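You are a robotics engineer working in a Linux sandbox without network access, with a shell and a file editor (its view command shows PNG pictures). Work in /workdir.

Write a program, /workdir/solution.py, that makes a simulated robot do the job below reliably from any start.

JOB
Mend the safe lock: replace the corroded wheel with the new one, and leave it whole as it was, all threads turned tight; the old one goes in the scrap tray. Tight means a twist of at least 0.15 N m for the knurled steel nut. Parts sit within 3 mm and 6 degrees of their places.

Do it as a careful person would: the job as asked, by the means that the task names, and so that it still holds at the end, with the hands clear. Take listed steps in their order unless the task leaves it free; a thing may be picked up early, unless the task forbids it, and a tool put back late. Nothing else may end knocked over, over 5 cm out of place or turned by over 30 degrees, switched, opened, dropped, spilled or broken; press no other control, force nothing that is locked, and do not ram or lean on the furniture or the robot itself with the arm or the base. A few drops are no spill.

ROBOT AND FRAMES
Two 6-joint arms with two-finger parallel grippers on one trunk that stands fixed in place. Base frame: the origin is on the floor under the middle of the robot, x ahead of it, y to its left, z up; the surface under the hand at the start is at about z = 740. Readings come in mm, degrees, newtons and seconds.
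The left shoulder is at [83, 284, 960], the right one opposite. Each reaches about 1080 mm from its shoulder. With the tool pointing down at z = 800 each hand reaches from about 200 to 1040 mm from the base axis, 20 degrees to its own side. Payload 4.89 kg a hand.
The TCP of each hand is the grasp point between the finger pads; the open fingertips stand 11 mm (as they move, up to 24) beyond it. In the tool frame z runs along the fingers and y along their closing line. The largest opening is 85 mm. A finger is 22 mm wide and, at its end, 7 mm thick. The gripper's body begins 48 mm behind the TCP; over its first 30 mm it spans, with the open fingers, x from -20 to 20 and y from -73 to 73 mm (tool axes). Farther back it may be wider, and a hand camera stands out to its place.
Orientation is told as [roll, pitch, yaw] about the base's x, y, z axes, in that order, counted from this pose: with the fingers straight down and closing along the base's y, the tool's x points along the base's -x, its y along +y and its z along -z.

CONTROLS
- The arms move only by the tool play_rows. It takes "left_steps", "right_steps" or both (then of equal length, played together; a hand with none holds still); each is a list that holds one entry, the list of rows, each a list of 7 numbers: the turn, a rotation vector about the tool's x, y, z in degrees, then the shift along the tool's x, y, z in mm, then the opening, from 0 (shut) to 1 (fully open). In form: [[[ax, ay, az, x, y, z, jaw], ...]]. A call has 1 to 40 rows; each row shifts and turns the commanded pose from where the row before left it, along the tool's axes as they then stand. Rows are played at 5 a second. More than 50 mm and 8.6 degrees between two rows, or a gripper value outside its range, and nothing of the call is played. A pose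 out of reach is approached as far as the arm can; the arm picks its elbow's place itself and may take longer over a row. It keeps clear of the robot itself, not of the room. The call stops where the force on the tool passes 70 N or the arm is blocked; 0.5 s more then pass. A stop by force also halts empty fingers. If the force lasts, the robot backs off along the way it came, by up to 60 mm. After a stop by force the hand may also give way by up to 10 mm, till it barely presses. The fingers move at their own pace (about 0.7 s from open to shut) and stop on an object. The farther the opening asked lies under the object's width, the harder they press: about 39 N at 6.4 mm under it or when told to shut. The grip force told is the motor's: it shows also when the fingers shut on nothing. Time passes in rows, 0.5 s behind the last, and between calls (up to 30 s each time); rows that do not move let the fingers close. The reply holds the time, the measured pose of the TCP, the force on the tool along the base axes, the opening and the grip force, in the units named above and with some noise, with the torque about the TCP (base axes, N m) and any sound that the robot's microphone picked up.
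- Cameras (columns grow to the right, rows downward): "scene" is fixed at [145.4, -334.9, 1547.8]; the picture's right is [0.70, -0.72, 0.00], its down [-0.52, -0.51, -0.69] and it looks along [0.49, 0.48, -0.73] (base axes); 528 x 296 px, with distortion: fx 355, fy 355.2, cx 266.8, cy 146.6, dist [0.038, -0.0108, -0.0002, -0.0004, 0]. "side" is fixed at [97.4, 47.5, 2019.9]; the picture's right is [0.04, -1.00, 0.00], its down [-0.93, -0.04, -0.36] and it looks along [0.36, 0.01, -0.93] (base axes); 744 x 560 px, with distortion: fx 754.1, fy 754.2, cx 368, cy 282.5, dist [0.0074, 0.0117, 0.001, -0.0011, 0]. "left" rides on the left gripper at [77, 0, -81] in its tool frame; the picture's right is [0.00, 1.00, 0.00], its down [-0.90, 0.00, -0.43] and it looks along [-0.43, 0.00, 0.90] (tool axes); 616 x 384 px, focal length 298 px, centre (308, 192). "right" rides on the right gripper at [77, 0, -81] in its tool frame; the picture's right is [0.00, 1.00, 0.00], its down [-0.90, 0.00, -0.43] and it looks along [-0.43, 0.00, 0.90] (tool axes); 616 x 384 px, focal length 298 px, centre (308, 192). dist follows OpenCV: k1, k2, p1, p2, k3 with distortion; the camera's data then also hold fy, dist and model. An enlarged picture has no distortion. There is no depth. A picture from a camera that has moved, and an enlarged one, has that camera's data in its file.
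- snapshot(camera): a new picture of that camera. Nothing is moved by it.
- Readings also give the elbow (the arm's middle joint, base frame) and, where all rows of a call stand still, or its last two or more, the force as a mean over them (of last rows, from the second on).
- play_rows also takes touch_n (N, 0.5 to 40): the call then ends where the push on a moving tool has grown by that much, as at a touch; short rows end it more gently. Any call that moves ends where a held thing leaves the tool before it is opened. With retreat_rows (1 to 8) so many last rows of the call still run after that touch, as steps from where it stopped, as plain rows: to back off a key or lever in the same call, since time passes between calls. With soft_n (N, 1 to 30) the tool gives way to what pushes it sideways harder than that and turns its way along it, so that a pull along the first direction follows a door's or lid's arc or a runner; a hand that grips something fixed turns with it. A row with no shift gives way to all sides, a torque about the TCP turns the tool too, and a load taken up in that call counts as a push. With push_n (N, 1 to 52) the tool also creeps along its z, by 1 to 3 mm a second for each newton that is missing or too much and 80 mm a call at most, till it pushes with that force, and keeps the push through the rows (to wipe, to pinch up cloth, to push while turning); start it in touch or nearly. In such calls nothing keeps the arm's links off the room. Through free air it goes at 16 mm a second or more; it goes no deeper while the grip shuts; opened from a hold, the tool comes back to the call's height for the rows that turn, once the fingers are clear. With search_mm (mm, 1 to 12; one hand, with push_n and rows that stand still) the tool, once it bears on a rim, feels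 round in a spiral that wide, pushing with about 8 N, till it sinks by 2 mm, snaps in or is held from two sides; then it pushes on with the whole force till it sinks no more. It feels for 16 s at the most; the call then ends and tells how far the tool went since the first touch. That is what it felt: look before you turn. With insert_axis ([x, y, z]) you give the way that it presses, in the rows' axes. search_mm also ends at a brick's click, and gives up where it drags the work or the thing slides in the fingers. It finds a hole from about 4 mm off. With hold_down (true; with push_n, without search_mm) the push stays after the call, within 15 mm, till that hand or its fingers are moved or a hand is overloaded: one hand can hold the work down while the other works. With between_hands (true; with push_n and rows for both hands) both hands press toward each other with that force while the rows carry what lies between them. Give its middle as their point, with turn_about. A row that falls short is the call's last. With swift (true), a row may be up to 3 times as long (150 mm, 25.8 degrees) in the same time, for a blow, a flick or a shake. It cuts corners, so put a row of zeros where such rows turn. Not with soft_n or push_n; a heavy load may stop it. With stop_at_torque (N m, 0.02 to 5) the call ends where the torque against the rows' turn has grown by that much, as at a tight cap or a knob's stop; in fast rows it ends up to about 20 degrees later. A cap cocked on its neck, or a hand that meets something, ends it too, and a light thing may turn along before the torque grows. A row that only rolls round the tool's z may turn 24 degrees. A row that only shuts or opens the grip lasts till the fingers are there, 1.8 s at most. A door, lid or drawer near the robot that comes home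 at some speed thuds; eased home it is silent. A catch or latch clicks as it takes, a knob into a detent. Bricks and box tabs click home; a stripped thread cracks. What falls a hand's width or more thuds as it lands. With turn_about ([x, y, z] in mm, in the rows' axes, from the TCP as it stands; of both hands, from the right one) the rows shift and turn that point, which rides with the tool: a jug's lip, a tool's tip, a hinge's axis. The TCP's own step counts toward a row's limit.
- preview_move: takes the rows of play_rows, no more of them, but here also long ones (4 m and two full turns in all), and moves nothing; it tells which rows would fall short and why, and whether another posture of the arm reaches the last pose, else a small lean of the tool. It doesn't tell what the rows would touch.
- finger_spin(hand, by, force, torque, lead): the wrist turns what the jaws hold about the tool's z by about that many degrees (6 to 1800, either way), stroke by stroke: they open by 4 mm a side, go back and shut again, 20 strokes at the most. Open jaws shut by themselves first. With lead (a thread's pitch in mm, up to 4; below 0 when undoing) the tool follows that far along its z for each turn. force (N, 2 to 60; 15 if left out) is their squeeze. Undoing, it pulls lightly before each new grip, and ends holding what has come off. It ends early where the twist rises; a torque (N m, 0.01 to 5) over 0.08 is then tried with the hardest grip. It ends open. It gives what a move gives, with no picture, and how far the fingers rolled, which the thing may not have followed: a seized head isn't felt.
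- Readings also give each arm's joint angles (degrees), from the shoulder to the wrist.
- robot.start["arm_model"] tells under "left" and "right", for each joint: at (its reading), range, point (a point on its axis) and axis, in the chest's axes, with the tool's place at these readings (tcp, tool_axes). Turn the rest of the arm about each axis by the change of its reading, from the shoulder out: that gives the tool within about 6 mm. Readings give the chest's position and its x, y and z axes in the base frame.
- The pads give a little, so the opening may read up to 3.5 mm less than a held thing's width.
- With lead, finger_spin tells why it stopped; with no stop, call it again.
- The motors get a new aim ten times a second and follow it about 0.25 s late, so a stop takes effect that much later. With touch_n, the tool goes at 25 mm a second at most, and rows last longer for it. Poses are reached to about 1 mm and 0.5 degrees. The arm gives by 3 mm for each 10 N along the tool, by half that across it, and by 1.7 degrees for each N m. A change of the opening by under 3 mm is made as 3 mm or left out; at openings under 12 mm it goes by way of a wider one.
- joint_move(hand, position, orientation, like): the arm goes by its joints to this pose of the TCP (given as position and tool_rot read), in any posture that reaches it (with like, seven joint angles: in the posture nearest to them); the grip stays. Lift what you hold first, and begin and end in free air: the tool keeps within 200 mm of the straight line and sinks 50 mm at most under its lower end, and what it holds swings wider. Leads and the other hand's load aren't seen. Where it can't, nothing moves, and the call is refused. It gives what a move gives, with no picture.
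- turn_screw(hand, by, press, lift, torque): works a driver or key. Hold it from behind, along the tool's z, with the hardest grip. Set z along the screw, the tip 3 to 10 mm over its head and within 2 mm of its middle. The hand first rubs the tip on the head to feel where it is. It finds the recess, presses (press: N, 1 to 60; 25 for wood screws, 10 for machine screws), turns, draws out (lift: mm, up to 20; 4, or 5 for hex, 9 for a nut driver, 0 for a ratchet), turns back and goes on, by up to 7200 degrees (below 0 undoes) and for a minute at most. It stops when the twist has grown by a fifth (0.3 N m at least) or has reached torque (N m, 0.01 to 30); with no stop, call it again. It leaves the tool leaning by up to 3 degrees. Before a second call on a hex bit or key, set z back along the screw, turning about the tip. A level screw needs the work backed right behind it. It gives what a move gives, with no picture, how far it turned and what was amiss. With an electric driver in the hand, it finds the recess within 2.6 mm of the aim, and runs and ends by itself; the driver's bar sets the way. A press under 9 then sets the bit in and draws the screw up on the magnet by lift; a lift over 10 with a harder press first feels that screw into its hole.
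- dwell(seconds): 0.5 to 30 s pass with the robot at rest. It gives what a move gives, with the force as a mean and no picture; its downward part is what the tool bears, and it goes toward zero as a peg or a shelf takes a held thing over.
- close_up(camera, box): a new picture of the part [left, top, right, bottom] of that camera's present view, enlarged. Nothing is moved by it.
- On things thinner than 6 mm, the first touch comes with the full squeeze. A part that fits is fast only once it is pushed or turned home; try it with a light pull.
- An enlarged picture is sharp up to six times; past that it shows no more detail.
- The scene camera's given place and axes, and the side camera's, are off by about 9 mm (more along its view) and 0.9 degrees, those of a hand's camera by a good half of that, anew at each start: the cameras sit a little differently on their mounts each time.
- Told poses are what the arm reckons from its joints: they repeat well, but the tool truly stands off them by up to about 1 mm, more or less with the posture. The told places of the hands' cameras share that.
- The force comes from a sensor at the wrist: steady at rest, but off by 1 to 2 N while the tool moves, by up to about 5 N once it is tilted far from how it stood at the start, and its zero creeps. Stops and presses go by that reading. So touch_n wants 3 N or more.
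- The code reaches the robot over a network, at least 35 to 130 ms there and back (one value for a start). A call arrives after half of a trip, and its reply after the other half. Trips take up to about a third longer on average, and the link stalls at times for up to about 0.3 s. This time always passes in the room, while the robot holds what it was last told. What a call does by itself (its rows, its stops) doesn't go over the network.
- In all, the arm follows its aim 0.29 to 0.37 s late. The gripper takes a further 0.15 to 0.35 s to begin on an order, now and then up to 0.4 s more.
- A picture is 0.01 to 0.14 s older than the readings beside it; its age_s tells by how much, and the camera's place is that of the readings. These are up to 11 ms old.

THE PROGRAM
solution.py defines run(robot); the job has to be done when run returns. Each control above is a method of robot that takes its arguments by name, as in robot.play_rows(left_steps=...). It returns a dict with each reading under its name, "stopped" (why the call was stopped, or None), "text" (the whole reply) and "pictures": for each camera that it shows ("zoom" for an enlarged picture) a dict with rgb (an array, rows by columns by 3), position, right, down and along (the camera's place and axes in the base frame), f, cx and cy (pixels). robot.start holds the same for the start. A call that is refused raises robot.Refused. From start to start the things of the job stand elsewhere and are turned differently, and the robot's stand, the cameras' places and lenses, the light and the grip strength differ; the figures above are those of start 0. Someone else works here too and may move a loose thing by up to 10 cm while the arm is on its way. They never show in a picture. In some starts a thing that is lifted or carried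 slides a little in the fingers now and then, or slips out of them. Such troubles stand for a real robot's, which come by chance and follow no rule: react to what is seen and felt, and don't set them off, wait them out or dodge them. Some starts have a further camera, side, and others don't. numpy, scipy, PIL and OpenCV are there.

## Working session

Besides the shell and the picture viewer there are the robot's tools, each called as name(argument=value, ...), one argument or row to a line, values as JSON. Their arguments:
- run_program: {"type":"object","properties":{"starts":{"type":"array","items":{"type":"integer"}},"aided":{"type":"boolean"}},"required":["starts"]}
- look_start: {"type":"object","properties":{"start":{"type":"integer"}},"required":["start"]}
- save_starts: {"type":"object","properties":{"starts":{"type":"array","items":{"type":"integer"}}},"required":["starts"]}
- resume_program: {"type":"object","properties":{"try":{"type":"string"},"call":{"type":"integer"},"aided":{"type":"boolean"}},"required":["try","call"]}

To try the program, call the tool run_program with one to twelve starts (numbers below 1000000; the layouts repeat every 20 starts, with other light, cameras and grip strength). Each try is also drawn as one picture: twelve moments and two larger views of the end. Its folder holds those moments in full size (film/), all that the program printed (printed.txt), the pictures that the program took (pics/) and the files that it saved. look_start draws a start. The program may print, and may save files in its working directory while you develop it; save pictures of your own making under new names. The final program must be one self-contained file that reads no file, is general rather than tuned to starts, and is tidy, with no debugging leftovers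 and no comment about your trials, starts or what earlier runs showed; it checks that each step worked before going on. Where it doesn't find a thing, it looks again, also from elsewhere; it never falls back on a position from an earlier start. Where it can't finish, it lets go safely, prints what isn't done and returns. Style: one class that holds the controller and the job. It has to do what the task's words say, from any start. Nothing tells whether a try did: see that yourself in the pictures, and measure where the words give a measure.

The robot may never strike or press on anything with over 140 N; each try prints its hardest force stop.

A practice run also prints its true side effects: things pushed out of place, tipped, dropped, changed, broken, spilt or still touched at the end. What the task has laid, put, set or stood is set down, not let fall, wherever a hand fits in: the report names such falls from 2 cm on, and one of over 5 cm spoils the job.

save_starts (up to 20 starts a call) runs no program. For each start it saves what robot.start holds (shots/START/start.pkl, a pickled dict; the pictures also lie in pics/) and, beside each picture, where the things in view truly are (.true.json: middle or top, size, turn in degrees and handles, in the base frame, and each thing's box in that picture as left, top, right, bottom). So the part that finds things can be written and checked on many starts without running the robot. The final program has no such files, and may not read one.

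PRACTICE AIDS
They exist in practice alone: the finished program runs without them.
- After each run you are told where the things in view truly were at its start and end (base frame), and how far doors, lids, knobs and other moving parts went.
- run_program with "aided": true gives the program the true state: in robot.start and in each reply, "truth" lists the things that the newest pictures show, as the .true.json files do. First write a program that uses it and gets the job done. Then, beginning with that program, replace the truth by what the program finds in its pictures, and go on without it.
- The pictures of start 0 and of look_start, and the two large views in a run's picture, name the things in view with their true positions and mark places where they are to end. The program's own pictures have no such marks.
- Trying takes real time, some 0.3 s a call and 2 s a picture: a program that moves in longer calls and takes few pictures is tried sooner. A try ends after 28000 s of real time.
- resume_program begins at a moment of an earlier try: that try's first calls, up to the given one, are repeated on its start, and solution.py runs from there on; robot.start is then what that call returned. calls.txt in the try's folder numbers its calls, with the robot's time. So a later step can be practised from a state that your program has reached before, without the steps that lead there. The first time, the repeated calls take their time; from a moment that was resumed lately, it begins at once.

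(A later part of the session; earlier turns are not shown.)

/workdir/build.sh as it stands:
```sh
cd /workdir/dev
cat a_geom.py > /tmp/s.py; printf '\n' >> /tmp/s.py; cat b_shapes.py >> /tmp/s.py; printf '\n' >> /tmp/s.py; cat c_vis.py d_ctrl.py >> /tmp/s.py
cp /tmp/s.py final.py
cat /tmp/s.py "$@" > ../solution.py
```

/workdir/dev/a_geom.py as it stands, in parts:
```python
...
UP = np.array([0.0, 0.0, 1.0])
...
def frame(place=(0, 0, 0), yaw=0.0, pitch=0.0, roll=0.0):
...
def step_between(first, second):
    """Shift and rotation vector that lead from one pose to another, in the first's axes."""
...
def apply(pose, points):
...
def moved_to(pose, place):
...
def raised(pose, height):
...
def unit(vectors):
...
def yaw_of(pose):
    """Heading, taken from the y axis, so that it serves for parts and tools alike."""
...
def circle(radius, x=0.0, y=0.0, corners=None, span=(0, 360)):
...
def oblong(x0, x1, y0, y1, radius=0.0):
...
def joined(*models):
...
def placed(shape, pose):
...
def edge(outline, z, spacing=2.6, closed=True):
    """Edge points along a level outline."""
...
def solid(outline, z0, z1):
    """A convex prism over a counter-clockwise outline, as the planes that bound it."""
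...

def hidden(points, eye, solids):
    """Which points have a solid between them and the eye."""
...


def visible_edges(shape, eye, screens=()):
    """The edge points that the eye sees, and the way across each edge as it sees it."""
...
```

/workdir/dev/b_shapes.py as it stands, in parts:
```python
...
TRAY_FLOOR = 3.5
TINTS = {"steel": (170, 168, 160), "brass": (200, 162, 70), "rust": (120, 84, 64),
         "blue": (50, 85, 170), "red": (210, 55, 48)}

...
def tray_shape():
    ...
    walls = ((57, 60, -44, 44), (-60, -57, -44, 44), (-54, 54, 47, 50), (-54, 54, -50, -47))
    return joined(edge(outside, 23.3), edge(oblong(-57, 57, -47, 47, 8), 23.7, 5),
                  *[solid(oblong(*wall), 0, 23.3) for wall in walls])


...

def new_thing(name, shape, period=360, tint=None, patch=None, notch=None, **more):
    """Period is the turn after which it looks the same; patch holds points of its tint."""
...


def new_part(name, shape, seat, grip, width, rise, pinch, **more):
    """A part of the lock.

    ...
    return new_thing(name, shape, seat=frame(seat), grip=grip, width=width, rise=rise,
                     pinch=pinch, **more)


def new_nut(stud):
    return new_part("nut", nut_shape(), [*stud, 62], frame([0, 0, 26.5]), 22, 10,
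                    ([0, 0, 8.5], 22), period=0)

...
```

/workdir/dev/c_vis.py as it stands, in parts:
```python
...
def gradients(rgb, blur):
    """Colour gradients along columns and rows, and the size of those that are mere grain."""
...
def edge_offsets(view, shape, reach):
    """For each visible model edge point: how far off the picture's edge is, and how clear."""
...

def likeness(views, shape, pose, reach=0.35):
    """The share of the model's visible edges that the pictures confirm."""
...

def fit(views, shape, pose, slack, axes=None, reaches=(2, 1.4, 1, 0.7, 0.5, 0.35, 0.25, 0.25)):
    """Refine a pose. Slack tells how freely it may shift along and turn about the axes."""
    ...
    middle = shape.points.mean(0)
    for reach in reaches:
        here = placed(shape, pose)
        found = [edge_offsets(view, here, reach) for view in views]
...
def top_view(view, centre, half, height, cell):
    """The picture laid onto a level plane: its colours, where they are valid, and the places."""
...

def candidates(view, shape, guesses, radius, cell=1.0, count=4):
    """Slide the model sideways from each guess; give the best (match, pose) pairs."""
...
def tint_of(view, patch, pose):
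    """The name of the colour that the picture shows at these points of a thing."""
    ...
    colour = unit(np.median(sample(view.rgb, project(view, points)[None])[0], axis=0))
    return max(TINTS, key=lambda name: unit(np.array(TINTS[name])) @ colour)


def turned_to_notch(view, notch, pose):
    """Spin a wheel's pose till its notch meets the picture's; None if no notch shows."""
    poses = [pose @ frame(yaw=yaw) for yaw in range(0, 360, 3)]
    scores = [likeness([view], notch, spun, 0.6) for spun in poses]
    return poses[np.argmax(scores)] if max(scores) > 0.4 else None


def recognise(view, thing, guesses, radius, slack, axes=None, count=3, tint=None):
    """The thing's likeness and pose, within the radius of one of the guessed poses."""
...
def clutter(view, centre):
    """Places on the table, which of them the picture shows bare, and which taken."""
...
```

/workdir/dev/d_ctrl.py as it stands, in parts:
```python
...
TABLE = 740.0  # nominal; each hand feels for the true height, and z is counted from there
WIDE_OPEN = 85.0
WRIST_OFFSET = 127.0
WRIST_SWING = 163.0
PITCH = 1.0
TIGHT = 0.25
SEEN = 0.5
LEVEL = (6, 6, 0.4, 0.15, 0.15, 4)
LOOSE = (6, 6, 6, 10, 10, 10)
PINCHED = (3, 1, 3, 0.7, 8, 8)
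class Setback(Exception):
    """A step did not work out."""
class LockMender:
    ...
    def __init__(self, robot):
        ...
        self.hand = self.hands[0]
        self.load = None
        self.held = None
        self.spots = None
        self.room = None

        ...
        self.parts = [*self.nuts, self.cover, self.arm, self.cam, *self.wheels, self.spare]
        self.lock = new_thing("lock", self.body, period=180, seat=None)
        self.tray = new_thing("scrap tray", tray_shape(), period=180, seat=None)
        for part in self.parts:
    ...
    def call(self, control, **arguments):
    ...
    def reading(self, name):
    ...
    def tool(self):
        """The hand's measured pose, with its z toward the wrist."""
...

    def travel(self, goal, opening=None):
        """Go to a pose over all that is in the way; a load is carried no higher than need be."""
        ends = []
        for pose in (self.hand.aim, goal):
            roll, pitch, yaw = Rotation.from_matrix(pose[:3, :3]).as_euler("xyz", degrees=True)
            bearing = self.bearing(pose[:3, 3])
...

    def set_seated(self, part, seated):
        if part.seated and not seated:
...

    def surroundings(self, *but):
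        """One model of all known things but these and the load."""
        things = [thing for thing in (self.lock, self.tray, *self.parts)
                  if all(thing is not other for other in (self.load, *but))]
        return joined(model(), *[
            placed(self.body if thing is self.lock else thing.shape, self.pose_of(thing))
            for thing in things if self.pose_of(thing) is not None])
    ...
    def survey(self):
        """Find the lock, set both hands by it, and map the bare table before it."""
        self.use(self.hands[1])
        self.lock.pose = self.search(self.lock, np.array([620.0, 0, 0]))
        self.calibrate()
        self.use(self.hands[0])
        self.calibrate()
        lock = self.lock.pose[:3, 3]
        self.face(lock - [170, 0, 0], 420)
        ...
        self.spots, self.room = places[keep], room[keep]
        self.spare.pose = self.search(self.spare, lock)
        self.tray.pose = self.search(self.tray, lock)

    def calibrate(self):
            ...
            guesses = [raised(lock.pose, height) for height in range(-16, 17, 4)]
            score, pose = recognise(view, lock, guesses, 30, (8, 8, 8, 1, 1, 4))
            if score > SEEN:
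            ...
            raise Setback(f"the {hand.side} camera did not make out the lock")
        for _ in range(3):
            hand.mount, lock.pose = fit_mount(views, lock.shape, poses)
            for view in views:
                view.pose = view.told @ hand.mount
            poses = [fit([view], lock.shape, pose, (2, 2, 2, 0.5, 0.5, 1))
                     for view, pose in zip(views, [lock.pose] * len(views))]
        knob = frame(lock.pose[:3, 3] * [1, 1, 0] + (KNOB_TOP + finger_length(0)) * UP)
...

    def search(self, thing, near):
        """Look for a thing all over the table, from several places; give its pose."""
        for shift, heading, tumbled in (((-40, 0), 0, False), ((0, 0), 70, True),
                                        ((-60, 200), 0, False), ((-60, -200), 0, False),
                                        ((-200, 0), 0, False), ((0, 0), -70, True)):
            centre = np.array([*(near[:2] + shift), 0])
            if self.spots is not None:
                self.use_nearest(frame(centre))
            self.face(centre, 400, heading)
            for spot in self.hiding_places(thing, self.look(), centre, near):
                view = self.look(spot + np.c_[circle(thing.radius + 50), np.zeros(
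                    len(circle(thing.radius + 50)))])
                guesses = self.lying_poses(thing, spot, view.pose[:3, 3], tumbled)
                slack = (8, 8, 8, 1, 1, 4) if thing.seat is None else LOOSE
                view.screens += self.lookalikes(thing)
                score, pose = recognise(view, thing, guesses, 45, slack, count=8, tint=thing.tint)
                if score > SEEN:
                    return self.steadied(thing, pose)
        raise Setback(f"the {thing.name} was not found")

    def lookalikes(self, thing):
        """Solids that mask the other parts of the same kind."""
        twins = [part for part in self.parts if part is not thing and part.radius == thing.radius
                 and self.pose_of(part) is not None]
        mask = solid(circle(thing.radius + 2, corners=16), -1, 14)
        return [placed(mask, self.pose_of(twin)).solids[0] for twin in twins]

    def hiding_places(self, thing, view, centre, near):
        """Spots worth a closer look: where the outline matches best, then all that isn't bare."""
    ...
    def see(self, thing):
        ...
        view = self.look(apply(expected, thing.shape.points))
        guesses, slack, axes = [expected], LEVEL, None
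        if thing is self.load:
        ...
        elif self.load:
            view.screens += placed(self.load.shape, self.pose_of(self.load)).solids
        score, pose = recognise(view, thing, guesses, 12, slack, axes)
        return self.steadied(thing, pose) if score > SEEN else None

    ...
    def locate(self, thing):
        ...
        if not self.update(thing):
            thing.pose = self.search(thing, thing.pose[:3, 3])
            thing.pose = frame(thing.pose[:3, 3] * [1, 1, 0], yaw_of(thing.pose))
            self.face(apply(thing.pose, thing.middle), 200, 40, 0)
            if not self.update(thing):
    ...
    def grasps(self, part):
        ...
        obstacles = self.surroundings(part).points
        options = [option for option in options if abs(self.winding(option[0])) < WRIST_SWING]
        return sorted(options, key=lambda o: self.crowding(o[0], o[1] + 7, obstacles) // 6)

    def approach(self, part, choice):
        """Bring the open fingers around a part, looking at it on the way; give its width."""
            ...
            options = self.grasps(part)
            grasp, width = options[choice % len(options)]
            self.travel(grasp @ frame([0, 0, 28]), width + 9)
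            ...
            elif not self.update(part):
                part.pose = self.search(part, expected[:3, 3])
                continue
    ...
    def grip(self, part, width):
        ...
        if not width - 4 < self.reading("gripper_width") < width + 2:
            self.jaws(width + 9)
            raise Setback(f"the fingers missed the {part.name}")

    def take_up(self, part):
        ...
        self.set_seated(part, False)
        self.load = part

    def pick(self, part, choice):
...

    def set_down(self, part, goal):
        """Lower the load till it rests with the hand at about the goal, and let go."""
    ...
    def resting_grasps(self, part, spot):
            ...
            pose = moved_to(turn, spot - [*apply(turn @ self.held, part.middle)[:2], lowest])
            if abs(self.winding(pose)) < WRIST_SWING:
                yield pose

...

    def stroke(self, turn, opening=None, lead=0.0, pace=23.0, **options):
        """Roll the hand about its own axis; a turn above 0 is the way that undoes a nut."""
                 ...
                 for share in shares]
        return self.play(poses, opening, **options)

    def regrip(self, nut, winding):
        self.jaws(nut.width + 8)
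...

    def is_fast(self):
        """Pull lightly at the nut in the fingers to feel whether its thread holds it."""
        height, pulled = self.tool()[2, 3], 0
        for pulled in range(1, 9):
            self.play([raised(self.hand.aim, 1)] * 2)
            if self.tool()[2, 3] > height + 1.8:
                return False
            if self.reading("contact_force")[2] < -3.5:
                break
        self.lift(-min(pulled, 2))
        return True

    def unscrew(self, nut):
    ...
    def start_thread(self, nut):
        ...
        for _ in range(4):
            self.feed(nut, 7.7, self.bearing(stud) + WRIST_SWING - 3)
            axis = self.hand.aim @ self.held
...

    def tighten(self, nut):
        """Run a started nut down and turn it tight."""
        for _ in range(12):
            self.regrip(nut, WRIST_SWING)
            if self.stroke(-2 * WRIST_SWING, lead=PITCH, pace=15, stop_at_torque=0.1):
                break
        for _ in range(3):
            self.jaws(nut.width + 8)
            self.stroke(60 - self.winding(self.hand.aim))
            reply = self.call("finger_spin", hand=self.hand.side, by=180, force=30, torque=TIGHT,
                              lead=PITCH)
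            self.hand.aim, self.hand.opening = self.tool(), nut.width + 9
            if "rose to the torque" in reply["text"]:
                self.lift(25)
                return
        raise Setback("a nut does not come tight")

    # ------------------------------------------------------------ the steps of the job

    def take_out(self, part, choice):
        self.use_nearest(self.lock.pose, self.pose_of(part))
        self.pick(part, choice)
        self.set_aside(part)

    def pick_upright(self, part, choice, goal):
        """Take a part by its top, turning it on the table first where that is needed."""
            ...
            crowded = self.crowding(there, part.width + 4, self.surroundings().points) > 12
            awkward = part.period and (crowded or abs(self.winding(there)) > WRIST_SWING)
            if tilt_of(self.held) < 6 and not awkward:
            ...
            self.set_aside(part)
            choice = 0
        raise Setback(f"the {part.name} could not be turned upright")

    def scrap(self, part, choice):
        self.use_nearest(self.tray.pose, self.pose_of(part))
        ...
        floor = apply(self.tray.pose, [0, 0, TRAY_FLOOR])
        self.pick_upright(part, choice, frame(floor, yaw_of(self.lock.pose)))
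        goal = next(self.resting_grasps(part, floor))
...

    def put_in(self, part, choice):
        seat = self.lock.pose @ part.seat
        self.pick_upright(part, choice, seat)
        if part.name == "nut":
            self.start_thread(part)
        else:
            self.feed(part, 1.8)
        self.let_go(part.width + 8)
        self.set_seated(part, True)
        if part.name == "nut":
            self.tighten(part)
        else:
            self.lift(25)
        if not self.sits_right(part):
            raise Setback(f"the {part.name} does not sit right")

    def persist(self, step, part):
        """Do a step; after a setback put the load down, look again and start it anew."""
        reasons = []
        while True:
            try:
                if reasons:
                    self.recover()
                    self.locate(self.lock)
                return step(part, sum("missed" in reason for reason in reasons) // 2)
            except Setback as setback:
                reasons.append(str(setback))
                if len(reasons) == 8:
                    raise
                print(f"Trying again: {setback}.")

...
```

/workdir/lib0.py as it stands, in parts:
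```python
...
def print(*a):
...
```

View /workdir/pics/m.png

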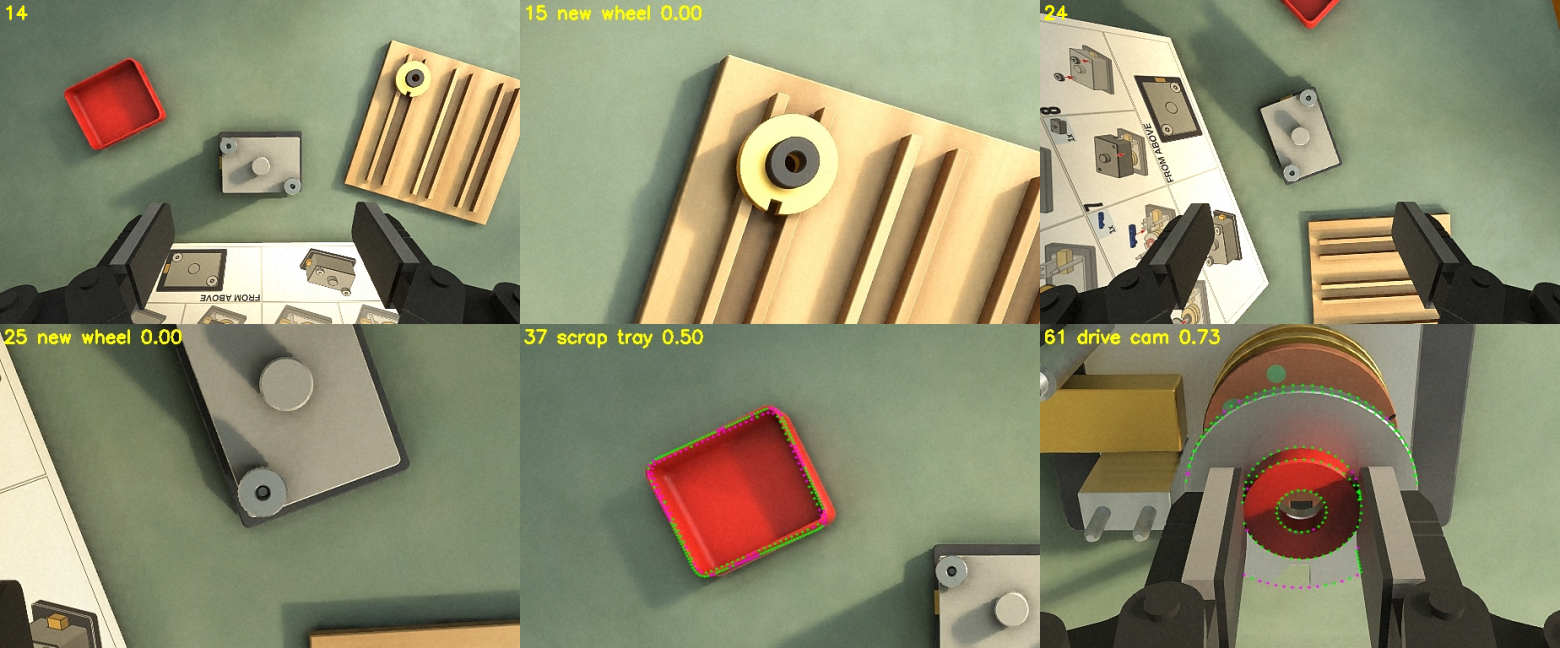

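```bash
cd /workdir/dev; cat > ed.py <<'E'
def sub(f,*pairs):
    s=open('/workdir/dev/'+f).read()
    for a,b in zip(pairs[::2],pairs[1::2]):
        assert s.count(a)==1,(s.count(a),a)
        s=s.replace(a,b)
    open('/workdir/dev/'+f,'w').write(s)
def fn(f,name,new):
    import re
    s=open('/workdir/dev/'+f).read()
    m=re.search(r'^( *)def '+name+r'\(',s,re.M); ind=m.group(1)
    e=re.compile(r'^ {0,%d}(def |class |# -|[A-Z_]+ =)'%len(ind),re.M).search(s,m.end())
    end=e.start() if e else len(s)
    old=s[m.start():end]; tail=old[len(old.rstrip('\n')):]
    s=s[:m.start()]+(new.strip('\n')+tail if new.strip() else '')+s[end:]
    open('/workdir/dev/'+f,'w').write(s)
E
python - <<'E'
from ed import *
sub('b_shapes.py','''TINTS = {"steel": (170, 168, 160), "brass": (200, 162, 70), "rust": (120, 84, 64),
         "blue": (50, 85, 170), "red": (210, 55, 48)}''','''TINTS = {(170, 170, 165): "steel", (235, 222, 195): "steel", (200, 158, 65): "brass",
         (255, 235, 155): "brass", (120, 84, 64): "rust", (50, 85, 170): "blue",
         (210, 60, 52): "red"}''',
'''    return joined(edge(outside, 23.3), edge(oblong(-57, 57, -47, 47, 8), 23.7, 5),
                  *[solid(oblong(*wall), 0, 23.3) for wall in walls])''','''    return joined(edge(outside, 23.3), edge(oblong(-57, 57, -47, 47, 8), 23.7, 5),
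                  edge(outside, 1.5, 5), solid(outside, 0, TRAY_FLOOR),
                  *[solid(oblong(*wall), 0, 23.3) for wall in walls])''')
fn('b_shapes.py','new_thing','''
def new_thing(name, shape, period=360, tint=None, patch=None, notch=None, seat=None, **more):
    """Period is the turn after which it looks the same; patch holds points of its tint."""
    middle = (shape.points.min(0) + shape.points.max(0)) / 2
    radius = np.linalg.norm((shape.points - middle)[:, :2], axis=1).max()
    return SimpleNamespace(name=name, shape=shape, period=period, tint=tint, patch=patch,
                           notch=notch, seat=seat, middle=middle, radius=radius, pose=None,
                           seated=False, **more)


def new_tray():
    return new_thing("scrap tray", tray_shape(), period=180, tint="red",
                     patch=edge(oblong(-48, 48, -38, 38), 15).points)
''')
sub('b_shapes.py','def new_part(name, shape, seat, grip, width, rise, pinch, **more):','def new_part(name, shape, seat, grip, width, rise, pinch, threaded=False, **more):',
'pinch=pinch, **more)','pinch=pinch, threaded=threaded, misses=0, **more)','period=0)','period=0, threaded=True)')
fn('c_vis.py','likeness','''
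def likeness(view, shape, pose, least=0.25, reach=0.35):
    """How well the picture confirms the model's visible edges; least of them should show."""
    clear = edge_offsets(view, placed(shape, pose), reach)[3]
    return clear.sum() / max(len(clear), least * len(shape.points))
''')
sub('c_vis.py','axes=None, reaches=(2, 1.4, 1, 0.7, 0.5, 0.35, 0.25, 0.25)):','axes=None, doubt=2.0):',
'    for reach in reaches:\n','    for reach in np.geomspace(doubt, 0.22, 6 + int(2 * doubt)):\n',
'''    return max(TINTS, key=lambda name: unit(np.array(TINTS[name])) @ colour)''','''    return TINTS[max(TINTS, key=lambda tint: unit(np.array(tint)) @ colour)]''')
fn('c_vis.py','candidates','''
def candidates(view, shape, guesses, radius, cell, known=None):
    """Slide the model sideways from each guess, past known edges; the best poses come first."""
    eye = view.pose[:3, 3]
    centre = np.mean([apply(guess, shape.points.mean(0)) for guess in guesses], axis=0)

    def outline(model):
        points, across = visible_edges(model, eye)
        rays = points - eye
        flat = eye[:2] + rays[:, :2] * (centre[2] - eye[2]) / rays[:, 2:] - centre[:2]
        return np.round(flat / cell).astype(int), unit(across[:, :2])

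    outlines = [outline(placed(shape, guess)) for guess in guesses]
    play = int(radius / cell) + 1
    extent = min(max(np.abs(cells).max() for cells, _ in outlines), int(130 / cell))
    colours, valid, _ = top_view(view, centre, (extent + play + 0.5) * cell, centre[2], cell)
    if known:
        cells = outline(known)[0]
        column, row = (cells[np.abs(cells).max(1) <= extent + play] + extent + play).T
        valid[row, column] = False
        valid = ndimage.minimum_filter(valid, 3)
    gx, gy, grain = gradients(colours, 0.7)
    xx, yy, xy = (gx * gx).sum(-1), (gy * gy).sum(-1), (gx * gy).sum(-1)
    scale = valid / (xx + yy + (grain + 0.004) ** 2)
    field = np.dstack([(xx - yy) * scale, 2 * xy * scale]).astype(np.float32)
    found = []
    for guess, (cells, normals) in zip(guesses, outlines):
        keep = (np.abs(cells) <= extent).all(1)
        (column, row), (nx, ny) = (cells[keep] + extent).T, normals[keep].T
        stencil = np.zeros((2 * extent + 1, 2 * extent + 1, 2), np.float32)
        np.add.at(stencil, (row, column), np.c_[nx * nx - ny * ny, 2 * nx * ny])
        match = cv2.matchTemplate(field, stencil, cv2.TM_CCORR) / len(cells)
        _, best, _, spot = cv2.minMaxLoc(match)
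        found.append((best, frame([*((np.array(spot) - play) * cell), 0]) @ guess))
    return [pose for _, pose in sorted(found, key=lambda entry: -entry[0])]
''')
fn('c_vis.py','turned_to_notch','''
def turned_to_notch(view, notch, pose):
    """Spin a wheel's pose till its notch meets the picture's, if that shows clearly."""
    spins = np.arange(-180, 180, 3)
    scores = [likeness(view, notch, pose @ frame(yaw=spin), 0.5, 0.6) for spin in spins]
    scores += 0.15 * (np.abs(spins) < 10)
    return pose @ frame(yaw=spins[scores.argmax()] if scores.max() > 0.55 else 0)
''')
fn('c_vis.py','recognise','''
def recognise(view, thing, guesses, radius, slack, axes=None, known=None, least=0.25):
    """The thing's likeness and pose, within the radius of one of the guessed poses.

    Where it is sought among known things, it must show its tint and not lie inside them.
    """
    cell = np.clip(thing.radius / 22, 0.9, 2)
    poses = candidates(view, thing.shape, guesses, radius, cell, known)[:3 + len(guesses) // 100]
    poses = [fit([view], thing.shape, pose, slack, axes, 1.5 + thing.radius / 30) for pose in poses]
    if known:
        poses = [pose for pose in poses if not inside(apply(pose, thing.middle), known.solids)
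                 and (not thing.tint or tint_of(view, thing.patch, pose) == thing.tint)]
    if not poses:
        return 0.0, None
    pose = max(poses, key=lambda pose: likeness(view, thing.shape, pose, least))
    if thing.notch:
        pose = fit([view], thing.shape, turned_to_notch(view, thing.notch, pose), slack, axes, 0.7)
    return likeness(view, thing.shape, pose, least), pose
''')
sub('a_geom.py','def hidden(points','''def inside(point, solids):
    return any((planes @ [*point, 1]).max() < 0 for planes in solids)


def hidden(points''')
D='d_ctrl.py'
sub(D,'''        self.lock = new_thing("lock", self.body, period=180, seat=None)
        self.tray = new_thing("scrap tray", tray_shape(), period=180, seat=None)''','''        self.lock = new_thing("lock", self.body, period=180)
        self.tray = new_tray()''',
'WRIST_SWING = 163.0','WRIST_SWING = 163.0\nARM_LENGTH = 785.0',
'''            self.load = None
        self.jaws(opening)
''','''            self.load = None
        self.jaws(opening)
        self.hand.aim = self.tool()
''',
'''    def travel(self''','''    def overreach(self, pose):
        """How much farther from the shoulder this pose lies than the arm reaches."""
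        x, y, z = apply(pose, [0, 0, 242]) + TABLE * UP - self.hand.shoulder
        return np.hypot(np.sqrt(abs(x * x + y * y - WRIST_OFFSET ** 2)) - 100, z) - ARM_LENGTH

    def can_reach(self, pose):
        return abs(self.winding(pose)) < WRIST_SWING and self.overreach(pose) < 15

    def travel(self''',
'if abs(self.winding(option[0])) < WRIST_SWING]','if self.can_reach(option[0])]\n        if not options:\n            raise Setback(f"the {part.name} lies out of reach")',
'''            if abs(self.winding(pose)) < WRIST_SWING:
                yield''','''            if self.can_reach(pose):
                yield''',
'abs(self.winding(there)) > WRIST_SWING','not self.can_reach(there)',
'''            poses = [fit([view], lock.shape, pose, (2, 2, 2, 0.5, 0.5, 1))
                     for view, pose in zip(views, [lock.pose] * len(views))]''','''            poses = [fit([view], lock.shape, lock.pose, (2, 2, 2, 0.5, 0.5, 1)) for view in views]''',
'''        for _ in range(3):
            hand.mount''','''        for _ in range(2):
            hand.mount''',
'30, (8, 8, 8, 1, 1, 4))','30, UPRIGHT)','LOOSE = (6','UPRIGHT = (8, 8, 8, 0.5, 0.5, 4)\nLOOSE = (6',
'''        self.use(self.hands[1])
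        self.lock.pose = self.search(self.lock, np.array([620.0, 0, 0]))
        self.calibrate()
        self.use(self.hands[0])
        self.calibrate()
''','''        self.use(self.hands[1])
        self.search(self.lock, np.array([620.0, 0, 0]))
        for hand in reversed(self.hands):
            self.use(hand)
            self.calibrate()
''',
'''        self.spare.pose = self.search(self.spare, lock)
        self.tray.pose = self.search(self.tray, lock)''','''        self.search(self.spare, lock)
        self.search(self.tray, lock)''',
'''            thing.pose = self.search(thing, thing.pose[:3, 3])
            thing.pose = frame(thing.pose[:3, 3] * [1, 1, 0], yaw_of(thing.pose))
''','''            self.search(thing, thing.pose[:3, 3])
''','part.pose = self.search(part, expected','self.search(part, expected',
'''    def approach(self, part, choice):''','    def approach(self, part):','options[choice % len(options)]','options[part.misses // 2 % len(options)]',
'''            self.jaws(width + 9)
            raise''','''            self.jaws(width + 9)
            part.misses += 1
            raise''',
'''        self.load = part
''','''        self.load, part.misses = part, 0
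''',
'def take_out(self, part, choice)','def take_out(self, part)','''        self.pick(part, choice)
        self.set_aside''','''        self.pick(part)
        self.set_aside''','part, choice, goal):','part, goal):','self.pick(part, choice)','self.pick(part)','            choice = 0\n','',
'def scrap(self, part, choice)','def scrap(self, part)','part, choice, frame(','part, frame(','def put_in(self, part, choice)','def put_in(self, part)','part, choice, seat','part, seat',
'''        if part.name == "nut":
            self.start_thread(part)
        else:
            self.feed(part, 1.8)
        self.let_go(part.width + 8)
        self.set_seated(part, True)
        if part.name == "nut":
            self.tighten(part)
        else:
            self.lift(25)
''','''        if part.threaded:
            self.start_thread(part)
            self.tighten(part)
        else:
            self.feed(part, 1.8)
            self.let_go(part.width + 8)
        self.set_seated(part, True)
        self.lift(25)
''')
fn(D,'face','''
    def face(self, target, distance, heading=0.0, pitch=10.0, aside=0.0):
        """Bring the empty hand's camera to bear on a point, as well as the arm reaches."""
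        sight = apply(self.hand.camera, [aside, -0.1 * distance, distance])
        goal = frame(target, heading, pitch) @ frame(-sight)
        inward = unit((self.hand.shoulder - target) * [1, 1, 0])
        self.travel(frame(1.2 * max(self.overreach(goal), 0) * inward) @ goal, WIDE_OPEN)
''')
fn(D,'search','''
    def search(self, thing, near):
        """Look for a thing all over the table, from several places, and note where it is."""
        known = self.surroundings(thing)
        slack = UPRIGHT if thing.seat is None else LOOSE
        for attempt, (x, y, heading) in enumerate(((-30, 0, 0), (0, 60, -90), (0, -60, 90),
                                                   (-220, 0, 0), (-60, 250, 0), (-60, -250, 0))):
            centre = np.array([max(near[0] + x, 330), near[1] + y, 0])
            self.use_nearest(frame(centre))
            self.face(centre, 400, heading)
            for spot in self.hiding_places(thing, self.look(), centre, near * [1, 1, 0], known):
                self.face(centre, 400, heading)
                view = self.look(spot + edge(circle(thing.radius + 40), 0).points)
                guesses = lying_poses(thing, spot, view.pose[:3, 3], tumbled=attempt > 0)
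                score, pose = recognise(view, thing, guesses, 45, slack, known=known)
                if score < SEEN:
                    continue
                middle = apply(pose, thing.middle)
                self.face(np.maximum(middle, [-np.inf, -np.inf, 0]), 400,
                          90 if view.pose[1, 3] > middle[1] else -90, 5)
                second = self.look(apply(pose, thing.shape.points))
                second.screens += known.solids
                pose = fit([view, second], thing.shape, pose, slack)
                if min(likeness(each, thing.shape, pose) for each in (view, second)) > SEEN:
                    thing.pose = self.steadied(thing, pose)
                    return
        raise Setback(f"the {thing.name} was not found")
''')
fn(D,'lookalikes','')
fn(D,'hiding_places','')
fn(D,'lying_poses','')
sub(D,'self.hiding_places(','hiding_places(')
open('c_vis.py','a').write('''

def spins_of(thing, step):
    return range(0, thing.period, step) if thing.period and not thing.notch else [0]


def hiding_places(thing, view, centre, near, known):
    """Spots worth a closer look: the best match, small things, then whatever is near."""
    guesses = [frame(centre + height * UP, spin)
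               for spin in spins_of(thing, 6) for height in (0, 17)]
    eye = view.pose[:3, 3]
    best = apply(candidates(view, thing.shape, guesses, 330, 2.0, known)[0], thing.middle)
    spots = [eye + (best - eye) * eye[2] / (eye[2] - best[2])]
    places, _, taken = clutter(view, centre)
    labels = ndimage.label(ndimage.binary_dilation(taken))[0][taken]
    area = 9 * np.bincount(labels)[labels]
    places = places[taken]
    odd_size = (area < thing.radius ** 2) | (area > 5 * (thing.radius + 10) ** 2)
    places = places[np.argsort(np.linalg.norm(places - near, axis=1) + 200 * odd_size)]
    while len(places) and len(spots) < 12:
        spots.append(places[np.abs(places - places[0]).max(1) < 40].mean(0))
        places = places[np.abs(places - spots[-1]).max(1) > 42]
    return spots


def lying_poses(thing, spot, eye, tumbled):
    """The ways in which a thing may lie on the line of sight to a spot of the table."""
    turns = [frame(yaw=spin) for spin in spins_of(thing, 6)]
    heights = [-8, 0, 8]
    if thing.seat is not None:
        heights = [0, 17, 40, 62]
        turns += [turn @ frame(pitch=180) for turn in turns]
        if not thing.notch:
            turns += [frame(yaw=yaw, pitch=pitch) for yaw in range(0, 360, 10)
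                      for pitch in ((-90, 90) if thing.period else (90,))]
        if tumbled or thing.notch:
            turns += [frame(yaw=yaw, pitch=tilt) @ frame(yaw=spin - yaw)
                      for spin in spins_of(thing, 15) for yaw in range(0, 360, 45)
                      for tilt in (20, 45, 135, 160)]
    poses = []
    for turn in turns:
        turn = turn @ frame(-thing.middle)
        lowest = apply(turn, thing.shape.points)[:, 2].min()
        poses += [frame(spot + (eye - spot) * (height - lowest) / eye[2]) @ turn
                  for height in heights]
    return poses
''')
sub(D,'''        guesses, slack, axes = [expected], LEVEL, None''','''        guesses, slack, axes, least = [expected], LEVEL, None, 0.25''',
'''            view.screens += placed(self.load.shape, self.pose_of(self.load)).solids
        score, pose = recognise(view, thing, guesses, 12, slack, axes)''','''            view.screens += placed(self.load.shape, self.pose_of(self.load)).solids
            least = 0.05
        score, pose = recognise(view, thing, guesses, 12, slack, axes, least=least)''',
'''        """Go to a pose over all that is in the way; a load is carried no higher than need be."""
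''','''        """Go to a pose over all that is in the way; a load is carried no higher than need be."""
        if np.abs(step_between(self.hand.aim, goal)).max() < 1.5 and opening == self.hand.opening:
            return
''',
'''        things = [thing for thing in (self.lock, self.tray, *self.parts)
                  if all(thing is not other for other in (self.load, *but))]
''','''        things = [thing for thing in (self.lock, self.tray, *self.parts)
                  if thing is not self.load and thing is not but
                  and not (thing.seated and but is self.lock)]
''','''def surroundings(self, *but):
        """One model of all known things but these and the load."""''','''def surroundings(self, but=None):
        """One model of all known things but this one and the load."""''')
fn(D,'pick','''
    def pick(self, part):
        """Take a part from wherever it is, and see how it sits in the fingers."""
        width = self.approach(part)
        x, y, height = step_between(self.lock.pose @ part.seat, self.pose_of(part))[:3]
        on_guide = np.hypot(x, y) < 3 and height < part.rise
        if on_guide and part.threaded and height < THREAD_LENGTH:
            self.unscrew(part, height)
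        else:
            self.grip(part, width)
        self.take_up(part)
        if self.lift(part.rise - height + 5 if on_guide else 12, 4, touch_n=9):
            raise Setback(f"the {part.name} does not come free")
        self.update(part)
''')
sub(D,'PITCH = 1.0','PITCH = 1.0\nTHREAD_LENGTH = 6.5','self.feed(nut, 7.7,','self.feed(nut, THREAD_LENGTH + 1.2,')
fn(D,'is_fast','''
    def is_fast(self):
        """Pull lightly at the nut in the fingers to feel whether its thread holds it."""
        height, pulled = self.tool()[2, 3], 0
        while pulled < 8 and (pulled < 2 or self.reading("contact_force")[2] > -3.5):
            self.play([raised(self.hand.aim, 1)] * 2)
            pulled += 1
            if self.tool()[2, 3] > height + 1.8:
                return False
        self.lift(-pulled)
        return True
''')
fn(D,'regrip','''
    def rewind(self, nut, winding):
        """Open the fingers, centre them on the nut and roll the wrist back for a stroke."""
        self.let_go(nut.width + 8)
        self.move(moved_to(self.hand.aim, (nut.pose @ nut.grip)[:3, 3]))
        self.stroke(winding - self.winding(self.hand.aim))
''')
fn(D,'unscrew','''
    def unscrew(self, nut, height):
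        """Undo a nut that stands so high over its seat, till it is loose in the fingers."""
        nut.pose = self.pose_of(nut)
        self.set_seated(nut, False)
        advance = PITCH * WRIST_SWING / 180
        for strokes in range(1, 16):
            self.rewind(nut, -WRIST_SWING)
            self.grip(nut, nut.width)
            self.stroke(2 * WRIST_SWING, lead=PITCH)
            if height + strokes * advance > THREAD_LENGTH - 2.5 and not self.is_fast():
                nut.pose = self.tool() @ np.linalg.inv(nut.grip)
                return
            if height + strokes * advance < THREAD_LENGTH:
                nut.pose = raised(nut.pose, advance)
        raise Setback("a nut does not come off its thread")
''')
fn(D,'tighten','''
    def tighten(self, nut):
        """Run a started nut down and turn it tight."""
        self.let_go(nut.width + 8)
        nut.pose = frame(nut.pose[:3, 3])
        seat = (self.lock.pose @ nut.seat)[2, 3]
        for _ in range(12):
            self.rewind(nut, WRIST_SWING)
            self.grip(nut, nut.width)
            nut.pose = raised(nut.pose, max(-PITCH * WRIST_SWING / 180, seat - nut.pose[2, 3]))
            if self.stroke(-2 * WRIST_SWING, lead=PITCH, pace=15, stop_at_torque=0.1):
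                break
        for _ in range(3):
            self.rewind(nut, 60)
            reply = self.call("finger_spin", hand=self.hand.side, by=180, force=30, torque=TIGHT,
                              lead=PITCH)
            self.let_go(nut.width + 8)
            if "rose to the torque" in reply["text"]:
                return
        raise Setback("a nut does not come tight")
''')
sub(D,'def stroke(self, turn, opening=None, lead','def stroke(self, turn, lead','return self.play(poses, opening, **options)\n\n    def rewind','return self.play(poses, **options)\n\n    def rewind')
fn(D,'persist','''
    def persist(self, step, part):
        """Do a step; after a setback put the load down, look again and start it anew."""
        for attempt in range(ATTEMPTS):
            try:
                if attempt:
                    self.recover()
                    self.locate(self.lock)
                return step(part)
            except Setback as setback:
                if attempt == ATTEMPTS - 1:
                    raise
                print(f"Starting the step anew: {setback}.")
''')
sub(D,'SEEN = 0.5','ATTEMPTS = 8\nSEEN = 0.5')
E
sh ../build.sh e_dev.py; cd ..; python -c "import solution"
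```

```text
(no output)
```

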